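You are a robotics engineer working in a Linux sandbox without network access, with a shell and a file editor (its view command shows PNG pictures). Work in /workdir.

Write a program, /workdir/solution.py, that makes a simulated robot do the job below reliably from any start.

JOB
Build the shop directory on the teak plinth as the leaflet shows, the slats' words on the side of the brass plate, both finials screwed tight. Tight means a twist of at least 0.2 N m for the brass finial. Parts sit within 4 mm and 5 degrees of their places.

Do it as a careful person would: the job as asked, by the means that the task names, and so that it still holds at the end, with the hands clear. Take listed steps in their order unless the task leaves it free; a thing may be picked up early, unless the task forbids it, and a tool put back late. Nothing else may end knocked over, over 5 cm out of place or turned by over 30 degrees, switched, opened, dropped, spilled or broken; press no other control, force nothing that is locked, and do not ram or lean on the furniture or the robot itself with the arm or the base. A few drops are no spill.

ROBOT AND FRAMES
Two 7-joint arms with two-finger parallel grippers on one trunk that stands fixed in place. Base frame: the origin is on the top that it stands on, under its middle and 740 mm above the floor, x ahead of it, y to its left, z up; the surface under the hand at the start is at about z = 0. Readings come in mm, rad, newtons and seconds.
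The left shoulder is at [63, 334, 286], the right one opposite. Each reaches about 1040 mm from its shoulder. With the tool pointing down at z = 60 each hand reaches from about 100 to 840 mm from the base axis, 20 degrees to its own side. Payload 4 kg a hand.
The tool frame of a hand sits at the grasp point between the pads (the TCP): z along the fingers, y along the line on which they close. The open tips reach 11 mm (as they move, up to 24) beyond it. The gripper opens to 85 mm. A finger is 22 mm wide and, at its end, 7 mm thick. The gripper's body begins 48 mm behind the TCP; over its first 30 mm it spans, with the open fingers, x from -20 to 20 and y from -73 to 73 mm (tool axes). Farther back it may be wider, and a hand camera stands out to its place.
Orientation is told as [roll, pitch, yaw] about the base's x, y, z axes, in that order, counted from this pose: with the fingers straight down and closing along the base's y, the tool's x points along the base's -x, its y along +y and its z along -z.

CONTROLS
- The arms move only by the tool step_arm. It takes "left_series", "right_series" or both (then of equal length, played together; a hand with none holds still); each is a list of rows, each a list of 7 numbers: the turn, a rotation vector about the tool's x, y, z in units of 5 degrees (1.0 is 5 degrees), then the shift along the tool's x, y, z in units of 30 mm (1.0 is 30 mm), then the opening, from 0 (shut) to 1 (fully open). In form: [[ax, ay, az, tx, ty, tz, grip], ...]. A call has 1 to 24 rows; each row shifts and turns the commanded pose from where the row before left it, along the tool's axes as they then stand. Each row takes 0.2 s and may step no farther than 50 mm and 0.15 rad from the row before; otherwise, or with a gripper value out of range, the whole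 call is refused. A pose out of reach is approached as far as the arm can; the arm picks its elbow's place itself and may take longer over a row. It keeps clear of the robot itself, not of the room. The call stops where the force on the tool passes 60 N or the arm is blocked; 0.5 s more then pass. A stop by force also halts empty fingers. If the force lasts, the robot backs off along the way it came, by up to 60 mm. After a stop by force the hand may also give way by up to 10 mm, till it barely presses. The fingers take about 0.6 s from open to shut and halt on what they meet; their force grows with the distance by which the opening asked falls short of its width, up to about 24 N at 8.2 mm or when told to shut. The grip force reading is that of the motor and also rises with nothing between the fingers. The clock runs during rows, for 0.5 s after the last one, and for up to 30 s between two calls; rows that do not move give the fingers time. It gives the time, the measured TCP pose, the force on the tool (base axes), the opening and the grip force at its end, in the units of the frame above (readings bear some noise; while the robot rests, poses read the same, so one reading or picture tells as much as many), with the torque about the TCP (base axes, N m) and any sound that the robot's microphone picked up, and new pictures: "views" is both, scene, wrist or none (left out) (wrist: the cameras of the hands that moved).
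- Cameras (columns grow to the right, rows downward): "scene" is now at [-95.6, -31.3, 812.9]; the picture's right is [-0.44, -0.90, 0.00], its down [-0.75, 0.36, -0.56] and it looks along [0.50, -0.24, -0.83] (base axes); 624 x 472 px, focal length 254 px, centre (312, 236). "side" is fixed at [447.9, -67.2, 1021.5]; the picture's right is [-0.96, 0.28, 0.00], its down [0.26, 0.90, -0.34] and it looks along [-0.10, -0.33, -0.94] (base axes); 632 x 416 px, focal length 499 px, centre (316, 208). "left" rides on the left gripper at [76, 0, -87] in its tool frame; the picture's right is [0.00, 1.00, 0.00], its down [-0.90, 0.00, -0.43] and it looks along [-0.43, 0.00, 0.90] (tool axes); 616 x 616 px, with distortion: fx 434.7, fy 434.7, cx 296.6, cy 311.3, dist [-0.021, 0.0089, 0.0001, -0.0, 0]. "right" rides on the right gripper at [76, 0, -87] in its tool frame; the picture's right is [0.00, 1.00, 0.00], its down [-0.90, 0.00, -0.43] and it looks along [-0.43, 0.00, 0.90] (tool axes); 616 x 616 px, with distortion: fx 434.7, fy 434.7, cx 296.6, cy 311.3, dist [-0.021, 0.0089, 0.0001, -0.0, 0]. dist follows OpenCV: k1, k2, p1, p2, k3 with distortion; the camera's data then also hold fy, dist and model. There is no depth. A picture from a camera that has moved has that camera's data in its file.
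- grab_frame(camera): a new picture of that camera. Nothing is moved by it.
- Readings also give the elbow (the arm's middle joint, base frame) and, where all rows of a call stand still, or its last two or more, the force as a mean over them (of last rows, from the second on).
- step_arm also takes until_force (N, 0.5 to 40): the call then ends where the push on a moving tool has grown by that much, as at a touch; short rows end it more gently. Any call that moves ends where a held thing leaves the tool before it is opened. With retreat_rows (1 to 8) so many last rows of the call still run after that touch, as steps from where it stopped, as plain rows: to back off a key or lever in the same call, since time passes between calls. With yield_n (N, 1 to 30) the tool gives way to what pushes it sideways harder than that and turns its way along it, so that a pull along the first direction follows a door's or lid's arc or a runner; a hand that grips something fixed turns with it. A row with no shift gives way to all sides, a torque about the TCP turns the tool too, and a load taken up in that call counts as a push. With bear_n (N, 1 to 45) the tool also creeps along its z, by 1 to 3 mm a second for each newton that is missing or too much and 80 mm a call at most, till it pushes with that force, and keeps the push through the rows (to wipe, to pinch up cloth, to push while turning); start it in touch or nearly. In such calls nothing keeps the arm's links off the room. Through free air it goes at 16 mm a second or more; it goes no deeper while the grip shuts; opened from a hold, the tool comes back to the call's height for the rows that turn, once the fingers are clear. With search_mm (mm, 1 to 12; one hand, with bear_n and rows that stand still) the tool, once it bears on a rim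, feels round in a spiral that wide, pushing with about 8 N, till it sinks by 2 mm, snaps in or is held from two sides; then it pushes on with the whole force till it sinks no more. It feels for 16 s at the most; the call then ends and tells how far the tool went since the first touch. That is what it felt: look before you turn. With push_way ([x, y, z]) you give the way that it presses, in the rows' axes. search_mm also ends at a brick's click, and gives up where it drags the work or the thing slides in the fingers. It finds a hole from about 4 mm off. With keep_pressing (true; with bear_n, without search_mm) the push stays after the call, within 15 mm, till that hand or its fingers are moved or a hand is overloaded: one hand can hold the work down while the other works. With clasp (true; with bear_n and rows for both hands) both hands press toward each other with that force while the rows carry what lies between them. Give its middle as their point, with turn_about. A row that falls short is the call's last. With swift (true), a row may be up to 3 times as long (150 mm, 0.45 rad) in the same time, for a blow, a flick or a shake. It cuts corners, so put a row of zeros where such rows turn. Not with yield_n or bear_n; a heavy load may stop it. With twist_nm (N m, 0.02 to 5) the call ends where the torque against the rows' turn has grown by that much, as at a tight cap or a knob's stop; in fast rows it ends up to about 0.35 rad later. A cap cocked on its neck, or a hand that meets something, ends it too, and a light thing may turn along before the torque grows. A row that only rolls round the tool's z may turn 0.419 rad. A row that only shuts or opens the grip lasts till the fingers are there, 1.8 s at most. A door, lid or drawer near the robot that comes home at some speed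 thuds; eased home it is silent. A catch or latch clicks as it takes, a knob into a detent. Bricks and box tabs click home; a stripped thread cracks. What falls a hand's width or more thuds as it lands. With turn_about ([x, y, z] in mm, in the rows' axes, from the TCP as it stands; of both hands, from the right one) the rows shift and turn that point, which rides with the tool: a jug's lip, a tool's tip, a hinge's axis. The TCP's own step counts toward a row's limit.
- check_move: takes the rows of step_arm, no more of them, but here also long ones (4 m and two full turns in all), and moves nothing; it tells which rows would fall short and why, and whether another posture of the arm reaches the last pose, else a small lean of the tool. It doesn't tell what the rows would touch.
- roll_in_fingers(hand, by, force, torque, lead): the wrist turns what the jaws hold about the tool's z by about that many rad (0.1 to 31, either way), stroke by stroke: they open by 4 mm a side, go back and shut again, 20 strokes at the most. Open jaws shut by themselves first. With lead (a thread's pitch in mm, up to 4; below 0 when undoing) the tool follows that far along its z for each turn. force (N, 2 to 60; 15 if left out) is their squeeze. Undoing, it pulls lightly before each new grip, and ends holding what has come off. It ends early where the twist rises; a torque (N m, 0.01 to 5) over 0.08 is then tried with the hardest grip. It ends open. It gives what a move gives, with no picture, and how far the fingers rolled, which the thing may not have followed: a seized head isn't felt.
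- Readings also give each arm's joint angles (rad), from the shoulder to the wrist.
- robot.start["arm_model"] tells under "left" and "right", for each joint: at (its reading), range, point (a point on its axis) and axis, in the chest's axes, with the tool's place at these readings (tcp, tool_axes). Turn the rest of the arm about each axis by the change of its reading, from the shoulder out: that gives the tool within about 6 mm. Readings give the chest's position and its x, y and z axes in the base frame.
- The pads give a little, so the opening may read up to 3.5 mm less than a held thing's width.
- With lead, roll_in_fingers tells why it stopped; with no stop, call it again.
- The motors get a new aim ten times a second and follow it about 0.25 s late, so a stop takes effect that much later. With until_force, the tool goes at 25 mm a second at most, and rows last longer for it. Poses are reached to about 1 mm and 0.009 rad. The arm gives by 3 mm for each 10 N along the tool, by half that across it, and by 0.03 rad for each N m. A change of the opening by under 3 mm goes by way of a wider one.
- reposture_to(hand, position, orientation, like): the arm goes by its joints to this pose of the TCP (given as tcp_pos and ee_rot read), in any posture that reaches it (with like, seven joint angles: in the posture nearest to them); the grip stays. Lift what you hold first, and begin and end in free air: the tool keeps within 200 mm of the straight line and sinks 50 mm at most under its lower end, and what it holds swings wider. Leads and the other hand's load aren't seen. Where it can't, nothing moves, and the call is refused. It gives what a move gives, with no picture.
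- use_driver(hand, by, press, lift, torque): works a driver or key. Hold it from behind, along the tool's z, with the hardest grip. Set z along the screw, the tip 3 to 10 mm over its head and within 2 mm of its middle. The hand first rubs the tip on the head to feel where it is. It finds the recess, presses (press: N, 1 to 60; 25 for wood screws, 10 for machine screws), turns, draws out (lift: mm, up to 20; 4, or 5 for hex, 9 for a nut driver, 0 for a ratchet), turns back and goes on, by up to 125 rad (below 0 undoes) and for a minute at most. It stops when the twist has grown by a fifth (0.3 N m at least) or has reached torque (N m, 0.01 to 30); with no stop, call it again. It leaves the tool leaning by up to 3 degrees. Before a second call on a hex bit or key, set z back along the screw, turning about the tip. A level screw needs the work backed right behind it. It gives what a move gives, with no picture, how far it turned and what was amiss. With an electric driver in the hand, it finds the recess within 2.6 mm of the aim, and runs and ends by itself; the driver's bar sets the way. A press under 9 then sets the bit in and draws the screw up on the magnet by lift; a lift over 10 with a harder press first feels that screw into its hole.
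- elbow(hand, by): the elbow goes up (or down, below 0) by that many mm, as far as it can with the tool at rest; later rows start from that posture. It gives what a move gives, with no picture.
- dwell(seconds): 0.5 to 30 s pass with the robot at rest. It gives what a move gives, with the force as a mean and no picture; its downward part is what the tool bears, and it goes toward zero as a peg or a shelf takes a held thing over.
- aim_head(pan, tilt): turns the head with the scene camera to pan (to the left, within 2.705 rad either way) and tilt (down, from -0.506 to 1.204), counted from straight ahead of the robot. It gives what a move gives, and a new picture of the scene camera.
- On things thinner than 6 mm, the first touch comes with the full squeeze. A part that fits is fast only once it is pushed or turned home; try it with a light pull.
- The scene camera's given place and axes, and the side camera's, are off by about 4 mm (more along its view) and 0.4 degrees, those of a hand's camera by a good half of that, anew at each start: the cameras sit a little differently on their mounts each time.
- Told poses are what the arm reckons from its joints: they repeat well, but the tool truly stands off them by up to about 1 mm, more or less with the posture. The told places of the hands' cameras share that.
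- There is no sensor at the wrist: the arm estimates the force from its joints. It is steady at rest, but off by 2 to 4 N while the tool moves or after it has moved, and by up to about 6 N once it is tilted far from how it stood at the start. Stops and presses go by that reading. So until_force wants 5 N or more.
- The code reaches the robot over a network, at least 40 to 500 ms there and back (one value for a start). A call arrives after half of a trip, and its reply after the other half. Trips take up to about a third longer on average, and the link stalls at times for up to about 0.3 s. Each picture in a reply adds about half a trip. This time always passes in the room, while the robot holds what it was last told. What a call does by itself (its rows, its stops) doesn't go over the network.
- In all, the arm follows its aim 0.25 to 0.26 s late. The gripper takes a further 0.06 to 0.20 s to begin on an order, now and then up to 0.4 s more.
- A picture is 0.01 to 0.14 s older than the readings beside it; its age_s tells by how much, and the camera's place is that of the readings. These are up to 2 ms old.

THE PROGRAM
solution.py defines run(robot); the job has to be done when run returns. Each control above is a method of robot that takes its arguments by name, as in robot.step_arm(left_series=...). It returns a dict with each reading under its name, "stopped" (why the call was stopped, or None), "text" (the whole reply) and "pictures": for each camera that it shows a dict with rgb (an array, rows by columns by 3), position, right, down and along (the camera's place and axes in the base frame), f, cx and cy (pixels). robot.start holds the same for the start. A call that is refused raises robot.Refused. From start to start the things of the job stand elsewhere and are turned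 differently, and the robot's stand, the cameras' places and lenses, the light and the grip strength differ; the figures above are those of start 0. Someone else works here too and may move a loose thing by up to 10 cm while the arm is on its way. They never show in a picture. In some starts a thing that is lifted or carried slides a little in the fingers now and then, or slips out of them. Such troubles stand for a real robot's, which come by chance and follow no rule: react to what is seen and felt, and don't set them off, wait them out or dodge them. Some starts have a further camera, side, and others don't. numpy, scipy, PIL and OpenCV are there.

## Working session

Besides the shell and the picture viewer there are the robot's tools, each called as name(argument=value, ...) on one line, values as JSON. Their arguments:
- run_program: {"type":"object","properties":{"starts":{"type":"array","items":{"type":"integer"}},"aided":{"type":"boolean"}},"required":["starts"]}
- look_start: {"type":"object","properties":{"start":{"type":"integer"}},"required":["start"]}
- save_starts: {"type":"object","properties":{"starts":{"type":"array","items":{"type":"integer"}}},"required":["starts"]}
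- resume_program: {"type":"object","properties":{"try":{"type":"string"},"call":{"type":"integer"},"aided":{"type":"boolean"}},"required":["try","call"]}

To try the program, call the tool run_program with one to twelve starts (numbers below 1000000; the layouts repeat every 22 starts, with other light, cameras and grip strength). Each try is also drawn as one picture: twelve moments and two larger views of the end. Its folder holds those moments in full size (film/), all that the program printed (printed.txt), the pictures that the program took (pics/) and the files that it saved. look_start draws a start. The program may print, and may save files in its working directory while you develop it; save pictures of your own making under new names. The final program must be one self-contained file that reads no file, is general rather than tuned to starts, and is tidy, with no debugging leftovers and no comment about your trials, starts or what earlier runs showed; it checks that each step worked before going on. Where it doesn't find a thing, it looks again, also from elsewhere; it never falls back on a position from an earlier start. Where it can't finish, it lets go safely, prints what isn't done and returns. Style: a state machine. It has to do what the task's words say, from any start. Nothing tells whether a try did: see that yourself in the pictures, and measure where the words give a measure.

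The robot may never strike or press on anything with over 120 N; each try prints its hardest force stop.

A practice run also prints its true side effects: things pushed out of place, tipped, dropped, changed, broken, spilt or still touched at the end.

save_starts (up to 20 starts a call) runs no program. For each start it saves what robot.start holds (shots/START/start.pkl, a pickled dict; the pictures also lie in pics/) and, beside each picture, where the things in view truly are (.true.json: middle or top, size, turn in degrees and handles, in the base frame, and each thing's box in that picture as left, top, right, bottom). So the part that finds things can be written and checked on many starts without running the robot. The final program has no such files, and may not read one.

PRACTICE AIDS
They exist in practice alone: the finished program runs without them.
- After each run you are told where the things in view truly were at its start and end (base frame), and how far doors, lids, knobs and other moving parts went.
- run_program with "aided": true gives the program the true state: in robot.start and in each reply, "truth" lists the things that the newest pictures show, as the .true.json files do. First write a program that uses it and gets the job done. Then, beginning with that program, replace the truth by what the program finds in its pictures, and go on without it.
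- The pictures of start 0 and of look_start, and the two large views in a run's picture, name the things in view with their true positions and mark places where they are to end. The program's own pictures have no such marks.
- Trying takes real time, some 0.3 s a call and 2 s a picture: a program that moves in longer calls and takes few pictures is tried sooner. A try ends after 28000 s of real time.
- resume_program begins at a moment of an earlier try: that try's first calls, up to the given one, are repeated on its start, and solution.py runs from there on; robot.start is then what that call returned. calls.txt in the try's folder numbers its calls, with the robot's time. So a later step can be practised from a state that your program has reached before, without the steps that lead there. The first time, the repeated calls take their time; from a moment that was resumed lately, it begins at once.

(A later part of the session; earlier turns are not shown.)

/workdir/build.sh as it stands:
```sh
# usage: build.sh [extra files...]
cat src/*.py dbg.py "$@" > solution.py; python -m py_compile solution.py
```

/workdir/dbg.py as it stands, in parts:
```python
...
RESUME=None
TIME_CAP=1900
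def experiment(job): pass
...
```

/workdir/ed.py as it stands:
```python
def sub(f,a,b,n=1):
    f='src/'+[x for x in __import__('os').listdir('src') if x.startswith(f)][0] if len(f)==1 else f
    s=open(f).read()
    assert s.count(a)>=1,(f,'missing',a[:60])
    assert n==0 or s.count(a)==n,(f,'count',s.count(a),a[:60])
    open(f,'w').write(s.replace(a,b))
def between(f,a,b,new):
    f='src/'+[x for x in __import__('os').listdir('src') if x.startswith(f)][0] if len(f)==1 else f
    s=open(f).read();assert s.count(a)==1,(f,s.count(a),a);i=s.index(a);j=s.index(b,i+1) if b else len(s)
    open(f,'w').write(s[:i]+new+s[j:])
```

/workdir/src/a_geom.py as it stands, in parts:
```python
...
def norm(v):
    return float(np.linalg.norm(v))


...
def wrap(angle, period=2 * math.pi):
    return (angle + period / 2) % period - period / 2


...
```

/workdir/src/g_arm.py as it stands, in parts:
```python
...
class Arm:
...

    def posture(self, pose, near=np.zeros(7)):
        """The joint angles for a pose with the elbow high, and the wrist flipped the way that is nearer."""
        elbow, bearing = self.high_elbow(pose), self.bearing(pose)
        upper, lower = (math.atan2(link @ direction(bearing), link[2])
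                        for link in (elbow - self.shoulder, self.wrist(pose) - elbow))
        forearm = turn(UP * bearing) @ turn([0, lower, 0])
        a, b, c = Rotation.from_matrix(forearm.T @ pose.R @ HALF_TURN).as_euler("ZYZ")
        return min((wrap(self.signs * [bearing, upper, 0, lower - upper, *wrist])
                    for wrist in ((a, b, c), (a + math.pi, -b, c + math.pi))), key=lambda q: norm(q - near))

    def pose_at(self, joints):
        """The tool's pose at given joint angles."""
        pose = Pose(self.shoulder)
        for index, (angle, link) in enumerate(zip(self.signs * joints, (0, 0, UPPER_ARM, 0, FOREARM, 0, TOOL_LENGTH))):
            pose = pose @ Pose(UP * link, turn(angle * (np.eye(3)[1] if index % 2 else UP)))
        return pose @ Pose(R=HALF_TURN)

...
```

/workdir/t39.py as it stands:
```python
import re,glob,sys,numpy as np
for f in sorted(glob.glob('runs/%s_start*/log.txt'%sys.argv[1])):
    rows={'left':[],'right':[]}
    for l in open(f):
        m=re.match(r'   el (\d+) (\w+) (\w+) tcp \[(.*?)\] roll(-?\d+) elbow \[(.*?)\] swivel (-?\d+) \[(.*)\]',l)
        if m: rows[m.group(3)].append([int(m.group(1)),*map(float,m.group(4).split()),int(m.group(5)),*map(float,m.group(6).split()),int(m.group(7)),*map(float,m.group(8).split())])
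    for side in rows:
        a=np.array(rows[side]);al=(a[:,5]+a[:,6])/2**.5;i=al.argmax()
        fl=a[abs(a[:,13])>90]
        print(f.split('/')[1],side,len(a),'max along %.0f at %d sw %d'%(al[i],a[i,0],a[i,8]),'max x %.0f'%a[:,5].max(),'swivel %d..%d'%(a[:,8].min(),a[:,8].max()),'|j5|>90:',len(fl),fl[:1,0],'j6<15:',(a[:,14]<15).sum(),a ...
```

run_program(starts=[30,1,9,14])

```text
start 30: the program ran to its end; ended at 283 s after 107 calls; force stops 0; side effects: none; picture: runs/024_start30/film.png
truly, at the start (base frame, mm): teak plinth middle [354.0, -377.0, 20.0], turned -38.0 degrees; top rail middle [413.0, -608.0, 7.0], turned -34.0 degrees; grooved post middle [595.0, -533.0, 112.0], turned -62.0 degrees; grooved post middle [633.0, -603.0, 112.0], turned -62.0 degrees; name slat middle [147.0, -94.0, 21.0], turned -39.0 degrees; name slat middle [94.0, -159.0, 21.0], turned -39.0 degrees; name slat middle [227.0, 4.0, 21.0], turned -39.0 degrees; name slat middle [174.0, -61.0, 21.0], turned -39.0 degrees; name slat middle [121.0, -126.0, 21.0], turned -39.0 degrees; name slat middle [200.0, -29.0, 21.0], turned -39.0 degrees; brass finial middle [469.0, -527.0, 12.0], turned -26.0 degrees; brass finial middle [543.0, -630.0, 12.0], turned -65.0 degrees; directory leaflet middle [518.0, -173.0, 133.0], turned -60.0 degrees; post holder middle [614.0, -568.0, 16.0], turned -62.0 degrees
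truly, at the end (base frame, mm): teak plinth middle [354.0, -377.0, 20.0], turned -38.0 degrees; top rail middle [413.0, -608.0, 7.0], turned -34.0 degrees; grooved post middle [595.0, -533.0, 112.0], turned -62.0 degrees; grooved post middle [633.0, -603.0, 112.0], turned -62.0 degrees; name slat middle [147.0, -94.0, 21.0], turned -39.0 degrees; name slat middle [94.0, -159.0, 21.0], turned -39.0 degrees; name slat middle [227.0, 4.0, 21.0], turned -39.0 degrees; name slat middle [174.0, -61.0, 21.0], turned -39.0 degrees; name slat middle [121.0, -126.0, 21.0], turned -39.0 degrees; name slat middle [200.0, -29.0, 21.0], turned -39.0 degrees; brass finial middle [469.0, -527.0, 12.0], turned -26.0 degrees; brass finial middle [543.0, -630.0, 12.0], turned -65.0 degrees; post holder middle [614.0, -568.0, 16.0], turned -62.0 degrees

start 1: the program ran to its end; ended at 311 s after 117 calls; force stops 0; side effects: none; picture: runs/024_start1/film.png
truly, at the start (base frame, mm): teak plinth middle [134.0, -537.0, 20.0], turned -80.0 degrees; top rail middle [3.0, -676.0, 7.0], turned -86.0 degrees; grooved post middle [232.0, -792.0, 112.0], turned -63.0 degrees; grooved post middle [268.0, -864.0, 112.0], turned -63.0 degrees; name slat middle [36.0, -180.0, 21.0], turned -104.0 degrees; name slat middle [-46.0, -160.0, 21.0], turned -104.0 degrees; name slat middle [158.0, -210.0, 21.0], turned -104.0 degrees; name slat middle [77.0, -190.0, 21.0], turned -104.0 degrees; name slat middle [-5.0, -170.0, 21.0], turned -104.0 degrees; name slat middle [117.0, -200.0, 21.0], turned -104.0 degrees; brass finial middle [115.0, -727.0, 12.0], turned -124.0 degrees; brass finial middle [93.0, -818.0, 12.0], turned -101.0 degrees; directory leaflet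 middle [378.0, -506.0, 133.0], turned -84.0 degrees; reflective tape roll middle [510.0, -20.0, 13.0], turned -90.0 degrees
truly, at the end (base frame, mm): teak plinth middle [134.0, -537.0, 20.0], turned -80.0 degrees; top rail middle [3.0, -676.0, 7.0], turned -86.0 degrees; grooved post middle [232.0, -792.0, 112.0], turned -63.0 degrees; grooved post middle [268.0, -864.0, 112.0], turned -63.0 degrees; name slat middle [36.0, -180.0, 21.0], turned -104.0 degrees; name slat middle [-46.0, -160.0, 21.0], turned -104.0 degrees; name slat middle [158.0, -210.0, 21.0], turned -104.0 degrees; name slat middle [77.0, -190.0, 21.0], turned -104.0 degrees; name slat middle [-5.0, -170.0, 21.0], turned -104.0 degrees; name slat middle [117.0, -200.0, 21.0], turned -104.0 degrees; brass finial middle [115.0, -727.0, 12.0], turned -124.0 degrees; brass finial middle [93.0, -818.0, 12.0], turned -101.0 degrees; directory leaflet middle [378.0, -506.0, 133.0], turned -84.0 degrees; post holder middle [250.0, -828.0, 16.0], turned -63.0 degrees
truly, parts that move: mailer right lid wing turns from 90 (shut) to 0 (open) degrees: 0 at the start, 0 to 0 on the way, 0 at the end

start 9: the program ran to its end; ended at 293 s after 107 calls; force stops 0; side effects: none; picture: runs/024_start9/film.png
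truly, at the start (base frame, mm): teak plinth middle [315.0, -363.0, 20.0], turned -16.0 degrees; top rail middle [509.0, -632.0, 7.0], turned -32.0 degrees; grooved post middle [604.0, -456.0, 112.0], turned -73.0 degrees; grooved post middle [628.0, -532.0, 112.0], turned -73.0 degrees; name slat middle [163.0, -67.0, 21.0], turned -39.0 degrees; name slat middle [110.0, -132.0, 21.0], turned -39.0 degrees; name slat middle [243.0, 30.0, 21.0], turned -39.0 degrees; name slat middle [190.0, -35.0, 21.0], turned -39.0 degrees; name slat middle [137.0, -100.0, 21.0], turned -39.0 degrees; name slat middle [217.0, -2.0, 21.0], turned -39.0 degrees; brass finial middle [363.0, -567.0, 12.0], turned -39.0 degrees; brass finial middle [600.0, -616.0, 12.0], turned -38.0 degrees; directory leaflet middle [498.0, -162.0, 133.0], turned -40.0 degrees; post holder middle [616.0, -494.0, 16.0], turned -73.0 degrees
truly, at the end (base frame, mm): teak plinth middle [315.0, -363.0, 20.0], turned -16.0 degrees; top rail middle [509.0, -632.0, 7.0], turned -32.0 degrees; grooved post middle [604.0, -456.0, 112.0], turned -73.0 degrees; grooved post middle [628.0, -532.0, 112.0], turned -73.0 degrees; name slat middle [163.0, -67.0, 21.0], turned -39.0 degrees; name slat middle [110.0, -132.0, 21.0], turned -39.0 degrees; name slat middle [243.0, 30.0, 21.0], turned -39.0 degrees; name slat middle [190.0, -35.0, 21.0], turned -39.0 degrees; name slat middle [137.0, -100.0, 21.0], turned -39.0 degrees; name slat middle [217.0, -2.0, 21.0], turned -39.0 degrees; brass finial middle [363.0, -567.0, 12.0], turned -39.0 degrees; brass finial middle [600.0, -616.0, 12.0], turned -38.0 degrees

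start 14: the program ran to its end; ended at 290 s after 109 calls; force stops 0; side effects: none; picture: runs/024_start14/film.png
truly, at the start (base frame, mm): teak plinth middle [36.0, -528.0, 20.0], turned -79.0 degrees; top rail middle [-160.0, -716.0, 7.0], turned -93.0 degrees; grooved post middle [167.0, -806.0, 112.0], turned -96.0 degrees; grooved post middle [158.0, -885.0, 112.0], turned -96.0 degrees; name slat middle [-9.0, -175.0, 21.0], turned -94.0 degrees; name slat middle [-93.0, -169.0, 21.0], turned -94.0 degrees; name slat middle [116.0, -183.0, 21.0], turned -94.0 degrees; name slat middle [32.0, -178.0, 21.0], turned -94.0 degrees; name slat middle [-51.0, -172.0, 21.0], turned -94.0 degrees; name slat middle [74.0, -180.0, 21.0], turned -94.0 degrees; brass finial middle [15.0, -769.0, 12.0], turned -127.0 degrees; brass finial middle [37.0, -833.0, 12.0], turned -111.0 degrees; directory leaflet middle [326.0, -498.0, 133.0], turned -106.0 degrees; reflective tape roll middle [410.0, -20.0, 13.0], turned -90.0 degrees
truly, at the end (base frame, mm): teak plinth middle [36.0, -528.0, 20.0], turned -79.0 degrees; top rail middle [-160.0, -716.0, 7.0], turned -93.0 degrees; grooved post middle [167.0, -806.0, 112.0], turned -96.0 degrees; grooved post middle [158.0, -885.0, 112.0], turned -96.0 degrees; name slat middle [-9.0, -175.0, 21.0], turned -94.0 degrees; name slat middle [-93.0, -169.0, 21.0], turned -94.0 degrees; name slat middle [116.0, -183.0, 21.0], turned -94.0 degrees; name slat middle [32.0, -178.0, 21.0], turned -94.0 degrees; name slat middle [-51.0, -172.0, 21.0], turned -94.0 degrees; name slat middle [74.0, -180.0, 21.0], turned -94.0 degrees; brass finial middle [15.0, -769.0, 12.0], turned -127.0 degrees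; brass finial middle [37.0, -833.0, 12.0], turned -111.0 degrees; directory leaflet middle [326.0, -498.0, 133.0], turned -106.0 degrees
truly, parts that move: mailer right lid wing turns from 90 (shut) to 0 (open) degrees: 0 at the start, 0 to 0 on the way, 0 at the end
```

```bash
cd /workdir; grep -h "hop \|  ->\|REFUSED\|TEXT\|STOP" runs/024*/log.txt | cut -c1-130 | awk '{k=$1; if($1=="hop")k=k" "$3" "$4; if($1=="->")k=k" "$2; c[k]++} END{for(k in c)print k,c[k]}'; grep -h "REFUSED\|TEXT\|STOP" runs/024*/log.txt | cut -c1-220 | sort | uniq -c | sort -rn | head; python t39.py 024; grep -h "  ->" runs/024*/log.txt | awk '{dt+=$4;cpu+=$6;if($6>m)m=$6}END{print dt/NR,cpu/NR,m}'; grep -A14 GOAL runs/024_start30/log.txt | cut -c1-150 | head -60
```

```text
hop right False 2
hop right True 15
-> True 79
TEXT 21
-> False 1
hop left True 58
hop left False 2
      2    TEXT 23 right hand out of reach, approached as far as the arm can: row 1
      2    TEXT 19 right hand out of reach, approached as far as the arm can: row 1
      2    TEXT 11 right hand out of reach, approached as far as the arm can: row 1
      1    TEXT 99 right hand out of reach, approached as far as the arm can: row 1
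      1    TEXT 94 right hand out of reach, approached as far as the arm can: row 1
      1    TEXT 91 right hand out of reach, approached as far as the arm can: row 1
      1    TEXT 88 right hand out of reach, approached as far as the arm can: row 1
      1    TEXT 82 right hand out of reach, approached as far as the arm can: row 1
      1    TEXT 73 right hand out of reach, approached as far as the arm can: row 1
      1    TEXT 71 left hand out of reach, approached as far as the arm can: row 1
024_start1 left 39 max along 338 at 59 sw 3 max x 280 swivel -3..9 |j5|>90: 0 [] j6<15: 0 []
024_start1 right 47 max along 64 at 106 sw -6 max x 350 swivel -25..33 |j5|>90: 0 [] j6<15: 0 []
024_start14 left 53 max along 347 at 63 sw 43 max x 385 swivel -23..43 |j5|>90: 2 [81.] j6<15: 5 [54. 55. 56. 57.]
024_start14 right 32 max along 104 at 95 sw 2 max x 347 swivel -25..27 |j5|>90: 0 [] j6<15: 0 []
024_start30 left 40 max along 332 at 1 sw 6 max x 305 swivel -1..6 |j5|>90: 0 [] j6<15: 0 []
024_start30 right 44 max along -1 at 70 sw 1 max x 376 swivel -25..21 |j5|>90: 0 [] j6<15: 0 []
024_start9 left 36 max along 327 at 1 sw -1 max x 205 swivel -1..6 |j5|>90: 0 [] j6<15: 2 [37. 38.]
024_start9 right 49 max along -35 at 99 sw -1 max x 230 swivel -28..17 |j5|>90: 0 [] j6<15: 2 [93. 94.]
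8.6175 0.07625 0.4
GOAL left [ 207.4 -282.2   95.9] [  71.   44.    0.   87.  -24.   31. -129.] True
   el 32 repo left tcp [235. -76. 336.] roll68 elbow [108. 261. 698.] swivel 0 [ 59.  12.  -0.  90. -12.  70. -63.]
   el 33 repo left tcp [ 207. -282.   95.] roll148 elbow [161.  57. 590.] swivel 1 [  71.   44.    1.   88.  -25.   31. -128.]
   hop 33 left True [ 207.4 -282.2   95.9] lean23
  -> True dt 11.1 cpu 0.0 [  71.   44.    1.   88.  -25.   31. -128.]
   el 34 step left tcp [ 208. -282.   96.] roll148 elbow [161.  58. 590.] swivel 1 [  71.   44.    1.   88.  -25.   31. -127.]
GOAL left [ 174.  -223.9  182.8] [  74.   29.    0.   97.  -17.   34. -142.] True
   el 35 repo left tcp [ 174. -224.  184.] roll155 elbow [123. 139. 655.] swivel 0 [  73.   29.    0.   98.  -18.   34. -141.]
   hop 35 left True [ 174.  -223.9  182.8] lean23
  -> True dt 1.6 cpu 0.0 [  73.   29.    0.   98.  -18.   34. -141.]
   el 36 step left tcp [ 174. -224.  183.] roll155 elbow [123. 138. 655.] swivel 0 [  73.   29.    1.   98.  -18.   34. -140.]
GOAL left [ 279.4 -226.5  217.6] [ 69.  44.   0.  57.   0.  79. -70.] True
   el 37 repo left tcp [ 279. -227.  217.] roll70 elbow [174.  63. 591.] swivel 2 [ 68.  44.  -1.  58.   0.  78. -69.]
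   hop 37 left True [ 279.4 -226.5  217.6] lean0
  -> True dt 4.5 cpu 0.0 [ 68.  44.  -1.  58.   0.  78. -69.]
   el 38 step left tcp [ 279. -227.  218.] roll70 elbow [174.  63. 591.] swivel 2 [ 68.  44.  -1.  58.   0.  78. -69.]
GOAL left [112.9  18.1 176.6] [ 63.  40.   0.  93. -19.  89. -20.] True
   el 39 step left tcp [ 280. -226.  237.] roll70 elbow [173.  66. 593.] swivel 2 [ 68.  43.  -1.  56.   0.  81. -69.]
   el 40 repo left tcp [113.  18. 256.] roll27 elbow [178. 131. 637.] swivel 2 [ 61.  33.  -2.  88. -19. 100. -23.]
   el 41 step left tcp [113.  18. 177.] roll27 elbow [197.  97. 609.] swivel 2 [ 61.  40.  -2.  94. -18.  89. -20.]
   hop 41 left True [112.9  18.1 176.6] lean46
  -> True dt 6.3 cpu 0.1 [ 61.  40.  -2.  94. -18.  89. -20.]
   el 42 step left tcp [113.  18. 177.] roll27 elbow [198.  98. 608.] swivel 2 [ 61.  40.  -2.  94. -18.  89. -20.]
GOAL left [ 201.5 -179.2  111.5] [ 79.  32.   0. 110.  23.  18. 141.] True
   el 43 repo left tcp [205. -40.  90.] roll-62 elbow [159. 105. 627.] swivel 3 [ 68.  36.  -3. 102.   4.  53.  60.]
   el 44 repo left tcp [ 202. -179.  111.] roll-162 elbow [116. 117. 644.] swivel 2 [ 77.  32.  -2. 110.  26.  18. 140.]
   hop 44 left True [ 201.5 -179.2  111.5] lean23
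  -> True dt 9.7 cpu 0.0 [ 77.  32.  -2. 110.  26.  18. 140.]
   el 45 step left tcp [ 202. -179.  112.] roll-162 elbow [118. 118. 645.] swivel 2 [ 76.  32.  -3. 110.  27.  18. 139.]
GOAL left [ 198.  -171.3  183.9] [ 75.  35.   0.  81.   0.  64. -12.] True
   el 46 repo left tcp [ 198. -171.  184.] roll12 elbow [130. 103. 633.] swivel 1 [ 74.  34.  -0.  82.   0.  64. -11.]
   hop 46 left True [ 198.  -171.3  183.9] lean0
  -> True dt 8.5 cpu 0.0 [ 74.  34.  -0.  82.   0.  64. -11.]
   el 47 step left tcp [ 198. -171.  184.] roll12 elbow [131. 102. 633.] swivel 1 [ 74.  34.  -1.  82.   1.  64. -12.]
GOAL left [ 202.2 -169.9  135.6] [  75.   38.    0.   85.    0.   57. -134.] True
   el 48 repo left tcp [ 203. -170.  136.] roll134 elbow [134.  83. 618.] swivel 0 [  74.   38.    1.   86.   -1.   57. -133.]
   hop 48 left True [ 202.2 -169.9  135.6] lean0
  -> True dt 7.0 cpu 0.0 [  74.   38.    1.   86.   -1.   57. -133.]
   el 49 step left tcp [ 202. -169.  136.] roll134 elbow [133.  83. 619.] swivel 0 [  75.   38.    1.   86.   -1.   56. -132.]
GOAL left [ 229.4 -169.1  186.8] [ 60.  30.   0.  94. -28.  49. -96.] True
   el 50 step left tcp [ 202. -170.  156.] roll134 elbow [131.  91. 625.] swivel 0 [  75.   36.    1.   84.   -1.   59. -132.]
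   el 51 repo left tcp [ 229. -169.  232.] roll114 elbow [164. 172. 662.] swivel 1 [  58.   27.   -1.   91.  -25.   56. -100.]
   el 52 step left tcp [ 229. -169.  186.] roll114 elbow [177. 155. 650.] swivel 2 [ 58.  30.  -2.  95. -27.  49. -96.]
   hop 52 left True [ 229.4 -169.1  186.8] lean23
  -> True dt 5.0 cpu 0.1 [ 58.  30.  -2.  95. -27.  49. -96.]
   el 53 step left tcp [ 229. -169.  187.] roll114 elbow [177. 156. 651.] swivel 2 [ 58.  30.  -2.  95. -27.  49. -96.]
GOAL left [266.5  74.8 130.7] [ 52.  18.   0. 123.   0.  39.  16.] True
   el 54 step left tcp [ 229. -169.  267.] roll114 elbow [156. 182. 668.] swivel 1 [  59.   25.   -0.   87.  -24.   61. -102.]
   el 55 step left tcp [ 229. -169.  287.] roll114 elbow [152. 188. 671.] swivel 1 [  59.   24.    0.   85.  -24.   64. -104.]
   el 56 repo left tcp [266.  74. 211.] roll-15 elbow [112. 281. 700.] swivel 1 [ 48.  10.  -4. 115.   1.  55.  16.]
   el 57 step left tcp [266.  75. 131.] roll-16 elbow [150. 233. 685.] swivel 1 [ 50.  18.  -1. 123.   1.  39.  16.]
   hop 57 left True [266.5  74.8 130.7] lean0
  -> True dt 12.1 cpu 0.1 [ 50.  18.  -1. 123.   1.  39.  16.]
   el 58 step left tcp [267.  75. 131.] roll-16 elbow [150. 234. 685.] swivel 1 [ 49.  18.  -2. 123.   1.  39.  16.]
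GOAL left [ 282.3 -285.9  117.3] [ 65.  45.   0.  81. -20.  36.  45.] True
   el 59 step left tcp [266.  76. 310.] roll-16 elbow [ 81. 315. 706.] swivel 0 [ 48.   3.  -3. 102.   0.  74.  17.]
   el 60 repo left tcp [ 283. -287.  368.] roll-31 elbow [172. 121. 634.] swivel 3 [ 63.  34.  -3.  52. -10.  74.  32.]
   el 61 step left tcp [ 283. -285.  117.] roll-31 elbow [208.  75. 586.] swivel 5 [ 61.  45.  -6.  81. -13.  35.  41.]
   hop 61 left True [ 282.3 -285.9  117.3] lean23
  -> True dt 9.6 cpu 0.3 [ 61.  45.  -6.  81. -13.  35.  41.]
```

```bash
cd /workdir && grep -B3 -A12 "False" runs/024_start14/log.txt | cut -c1-170 | head -90
```

```text
   hop 51 left True [ 298.9 -101.   207.8] lean23
  -> True dt 7.1 cpu 0.0 [59. 47.  0. 58. -3. 98. -6.]
   el 52 step left tcp [ 299. -101.  208.] roll7 elbow [222.  68. 572.] swivel 1 [59. 47. -0. 58. -3. 98. -6.]
GOAL left [ 432.7 -203.    80.6] [ 59.  45.   0. 110. -18. -22.  10.] False
   el 53 repo left tcp [ 440. -130.  196.] roll18 elbow [196. 123. 626.] swivel 1 [ 58.  36.  -0.  80.  19.  54. -26.]
   el 54 repo left tcp [ 433. -202.  261.] roll9 elbow [160. 181. 666.] swivel 1 [ 58.  25.   0. 102.  38.   9. -44.]
   el 55 step left tcp [ 433. -203.   80.] roll9 elbow [128.  19. 561.] swivel -22 [ 79.  49.  32. 111.  28. -24. -48.]
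   hop 55 left True [ 432.7 -203.    80.6] lean46
  -> True dt 9.2 cpu 0.1 [ 79.  49.  32. 111.  28. -24. -48.]
   el 56 step left tcp [ 433. -203.   81.] roll9 elbow [129.  20. 562.] swivel -22 [ 78.  48.  31. 111.  27. -24. -47.]
GOAL left [ 225.6 -162.7   97.1] [ 53.  63.   0.  59. -33.  92. 140.] True
   TEXT 57 left hand out of reach, approached as far as the arm can: row 1
   el 57 elbo left tcp [ 433. -203.   81.] roll9 elbow [170.  46. 576.] swivel -12 [ 70.  46.  18. 110.  10. -21. -23.]
   el 58 repo left tcp [ 433. -203.   80.] roll9 elbow [225.  81. 582.] swivel 1 [ 58.  45.  -0. 110. -17. -22.  10.]
   hop 58 left False [ 225.6 -162.7   97.1] lean46
   el 61 step left tcp [ 241. -296.  241.] roll-73 elbow [320. 166. 573.] swivel 31 [ 34.  47. -41.  76. -18.  46.  79.]
   el 63 step left tcp [ 226. -162.   98.] roll-131 elbow [385. 106. 432.] swivel 43 [ 36.  70. -45.  59.   3.  86. 119.]
   TEXT 64 left hand out of reach, approached as far as the arm can: row 1
   el 64 elbo left tcp [ 226. -162.   98.] roll-131 elbow [302.  45. 480.] swivel 6 [ 50.  63.  -5.  60. -29.  91. 139.]
  -> True dt 16.3 cpu 0.1 [ 50.  63.  -5.  60. -29.  91. 139.]
   el 65 step left tcp [ 226. -163.   97.] roll-131 elbow [303.  46. 479.] swivel 6 [ 50.  63.  -6.  59. -28.  90. 138.]
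GOAL left [ 309.2 -139.3  129.2] [63. 40.  0. 83.  0. 57. 11.] True
   hop 65 left False [ 309.2 -139.3  129.2] lean0
   el 68 step left tcp [ 322. -236.  278.] roll-53 elbow [165.  92. 617.] swivel -12 [ 67.  38.  18.  61. -26.  75.  64.]
   el 70 step left tcp [ 310. -139.  130.] roll-11 elbow [108.  46. 593.] swivel -23 [ 82.  43.  35.  84. -26.  61.  32.]
   TEXT 71 left hand out of reach, approached as far as the arm can: row 1
   el 71 elbo left tcp [ 310. -139.  130.] roll-11 elbow [165.  82. 609.] swivel -6 [68. 40. 11. 84. -8. 58. 18.]
  -> True dt 11.0 cpu 0.1 [68. 40. 11. 84. -8. 58. 18.]
   el 72 step left tcp [ 309. -139.  130.] roll-11 elbow [166.  82. 609.] swivel -6 [68. 40. 10. 84. -8. 58. 18.]
GOAL left [265.4 -68.5 145.3] [ 34.  36.   0. 113. -60.  56. -39.] False
   el 73 step left tcp [ 309. -139.  175.] roll-11 elbow [159.  99. 623.] swivel -6 [68. 36. 10. 80. -7. 64. 17.]
   el 74 step left tcp [ 309. -139.  195.] roll-11 elbow [157. 105. 628.] swivel -6 [68. 35. 10. 78. -6. 67. 17.]
   el 75 repo left tcp [266. -69. 190.] roll86 elbow [241. 219. 649.] swivel 1 [ 33.  30.   0. 111. -56.  60. -46.]
   el 76 step left tcp [266. -69. 146.] roll86 elbow [270. 204. 628.] swivel 1 [ 32.  36.  -1. 113. -59.  56. -39.]
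   hop 76 left True [265.4 -68.5 145.3] lean46
  -> True dt 7.9 cpu 0.2 [ 32.  36.  -1. 113. -59.  56. -39.]
   el 77 step left tcp [265. -69. 145.] roll85 elbow [271. 204. 628.] swivel 2 [ 32.  36.  -1. 112. -59.  56. -39.]
GOAL left [ 393. -102.  203.] [ 65.  23.   0. 122. 104.  22.  52.] False
   el 78 step left tcp [265. -68. 191.] roll85 elbow [241. 220. 650.] swivel 1 [ 33.  30.  -1. 111. -55.  60. -47.]
   el 79 repo left tcp [302.  94. 106.] roll15 elbow [208. 202. 658.] swivel 1 [ 42.  28.  -1. 114.  -1.  47. -14.]
   el 80 repo left tcp [425.  65. 145.] roll-65 elbow [171. 192. 668.] swivel 1 [ 53.  25.  -1. 118.  52.  34.  19.]
   el 81 repo left tcp [ 393. -102.  203.] roll-149 elbow [141. 191. 675.] swivel 2 [ 62.  22.  -3. 122. 105.  23.  52.]
   hop 81 left True [ 393. -102.  203.] lean46
  -> True dt 12.1 cpu 0.1 [ 62.  22.  -3. 122. 105.  23.  52.]
   el 82 step left tcp [ 393. -102.  203.] roll-149 elbow [141. 191. 675.] swivel 2 [ 62.  23.  -3. 122. 105.  23.  52.]
   el 83 step left tcp [ 393. -102.  283.] roll-149 elbow [113. 248. 695.] swivel 2 [ 61.  14.  -4. 115.  68.  24.  92.]
   el 84 repo left tcp [393. 114. 398.] roll-61 elbow [ 48. 357. 706.] swivel -0 [ 56.  -4.  -0. 104.  34.  65.  47.]
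   el 85 repo left tcp [159. 220. 470.] roll-0 elbow [-37. 445. 679.] swivel -1 [ 48. -21.   0.  92.   0. 109.   3.]
   hop 85 left True [159.4 219.3 470. ] lean0
GOAL right [ 140.3 -149.4  179.4] [ 36.  33.   0. 115. -20.  81. -13.] True
--
   el 88 elbo right tcp [ 140. -149.  179.] roll-25 elbow [ 268. -230.  638.] swivel -7 [ 27.  33. -11. 116. -16.  79. -19.]
  -> True dt 7.2 cpu 0.1 [ 27.  33. -11. 116. -16.  79. -19.]
   el 89 step right tcp [ 141. -149.  180.] roll-25 elbow [ 268. -230.  638.] swivel -7 [ 27.  33. -11. 116. -16.  79. -19.]
GOAL right [277.3 -31.1 199.2] [ 18.  18.   0. 132. -67.  51. -40.] False
   el 90 repo right tcp [278. -31. 200.] roll-94 elbow [ 183. -298.  687.] swivel -0 [ 17.  18.   0. 133. -66.  52. -39.]
   hop 90 right True [277.3 -31.1 199.2] lean46
  -> True dt 3.5 cpu 0.0 [ 17.  18.   0. 133. -66.  52. -39.]
   el 91 step right tcp [278. -31. 199.] roll-94 elbow [ 184. -298.  687.] swivel -0 [ 17.  18.   0. 133. -66.  52. -39.]
GOAL right [ 340.9 -158.7  194.8] [  48.   45.    0.   84. -162. -100.   18.] False
   hop 91 right False [ 340.9 -158.7  194.8] lean52
   el 93 step right tcp [ 341. -159.  195.] roll-158 elbow [182. -36. 561.] swivel 27 [  69.   49.   37.   85.    3.   96. -141.]
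   TEXT 94 right hand out of reach, approached as far as the arm can: row 1
   el 94 elbo right tcp [ 341. -159.  195.] roll-158 elbow [ 254. -108.  586.] swivel 2 [  50.   45.    4.   85.   16.   99. -160.]
  -> True dt 6.8 cpu 0.2 [  50.   45.    4.   85.   16.   99. -160.]
   el 95 step right tcp [ 340. -159.  195.] roll-158 elbow [ 253. -106.  586.] swivel 2 [  50.   45.    5.   85.   16.   99. -160.]
GOAL right [ 107.9 -114.9  198.4] [ 78.  -2.   0. 132.   0.  51. -69.] True
   el 96 repo right tcp [ 108. -115.  199.] roll-69 elbow [  57. -354.  706.] swivel -0 [ 69.  -3.  -8. 132.  -0.  51. -68.]
   hop 96 right True [ 107.9 -114.9  198.4] lean0
  -> True dt 5.6 cpu 0.0 [ 69.  -3.  -8. 132.  -0.  51. -68.]
   el 97 step right tcp [ 108. -115.  199.] roll-69 elbow [  56. -354.  706.] swivel -0 [ 68.  -3.  -9. 132.  -0.  51. -68.]
GOAL right [ 256.  -186.6   73.4] [ 14.  28.   0. 134. 148. -36. -25.] False
   el 98 repo right tcp [ 256. -187.  118.] roll125 elbow [ 204. -304.  681.] swivel -1 [ 12.  20.  -0. 131. -26.  45. 148.]
   el 99 step right tcp [ 256. -187.   74.] roll125 elbow [ 256. -300.  657.] swivel -2 [ 10.  28.  -3. 134. -30.  36. 153.]
   hop 99 right True [ 256.  -186.6   73.4] lean23
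  -> True dt 13.0 cpu 0.1 [ 10.  28.  -3. 134. -30.  36. 153.]
   el 100 step right tcp [ 256. -186.   73.] roll125 elbow [ 257. -304.  657.] swivel -3 [  9.  28.  -5. 134. -29.  35. 152.]
GOAL right [378.6 -59.1 190.8] [  55.   51.    0.   66.   20.  104. -155.] True
   hop 100 right False [378.6 -59.1 190.8] lean46
  -> False dt 0.0 cpu 0.2 [  9.  28.  -5. 134. -29.  35. 152.]
GOAL right [ 283.2 -150.7  212.6] [  40.    5.    0.  121.    0.   54. -103.] True
   el 101 step right tcp [ 256. -187.   94.] roll125 elbow [ 233. -307.  669.] swivel -2 [ 10.  25.  -4. 133. -27.  39. 149.]
   el 102 repo right tcp [ 283. -151.  213.] roll-103 elbow [  85. -313.  706.] swivel 0 [  44.    4.    6.  122.   -1.   54. -102.]
   hop 102 right True [ 283.2 -150.7  212.6] lean0
  -> True dt 14.9 cpu 0.1 [  44.    4.    6.  122.   -1.   54. -102.]
   el 103 step right tcp [ 283. -151.  212.] roll-103 elbow [  85. -314.  706.] swivel 0 [  43.    4.    5.  122.   -1.   54. -101.]
GOAL right [ 221.7 -134.   108.8] [ 17.  43.   0. 114. -30.  70. -14.] True
   el 105 step right tcp [ 221. -134.  109.] roll-37 elbow [ 347. -286.  590.] swivel -7 [ 10.  44.  -9. 115. -25.  68. -19.]
  -> True dt 3.6 cpu 0.1 [ 10.  44.  -9. 115. -25.  68. -19.]
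   el 106 step right tcp [ 222. -133.  109.] roll-37 elbow [ 347. -285.  590.] swivel -7 [ 10.  44.  -9. 114. -25.  68. -19.]
```

```bash
cd /workdir && python - <<'P'
from ed import *
between('g','    def posture(self','        elbow, bearing =','''    def posture(self, pose, near=None):
        """The joint angles for a pose with the elbow high, and the wrist least twisted or nearest to other angles."""
''')
between('g','        return min((wrap(self.signs','    def pose_at','''        return min((wrap(self.signs * [bearing, upper, 0, lower - upper, *wrist])
                    for wrist in ((a, b, c), (a + math.pi, -b, c + math.pi))),
                   key=lambda q: abs(q[4]) + 2 * (abs(q[6]) > 2.95) if near is None else norm(q - near))

''')
sub('dbg.py','TIME_CAP=1900','TIME_CAP=2300')
P
sh build.sh; rm -rf old/src_025; cp -r src old/src_025
```

```text
(no output)
```

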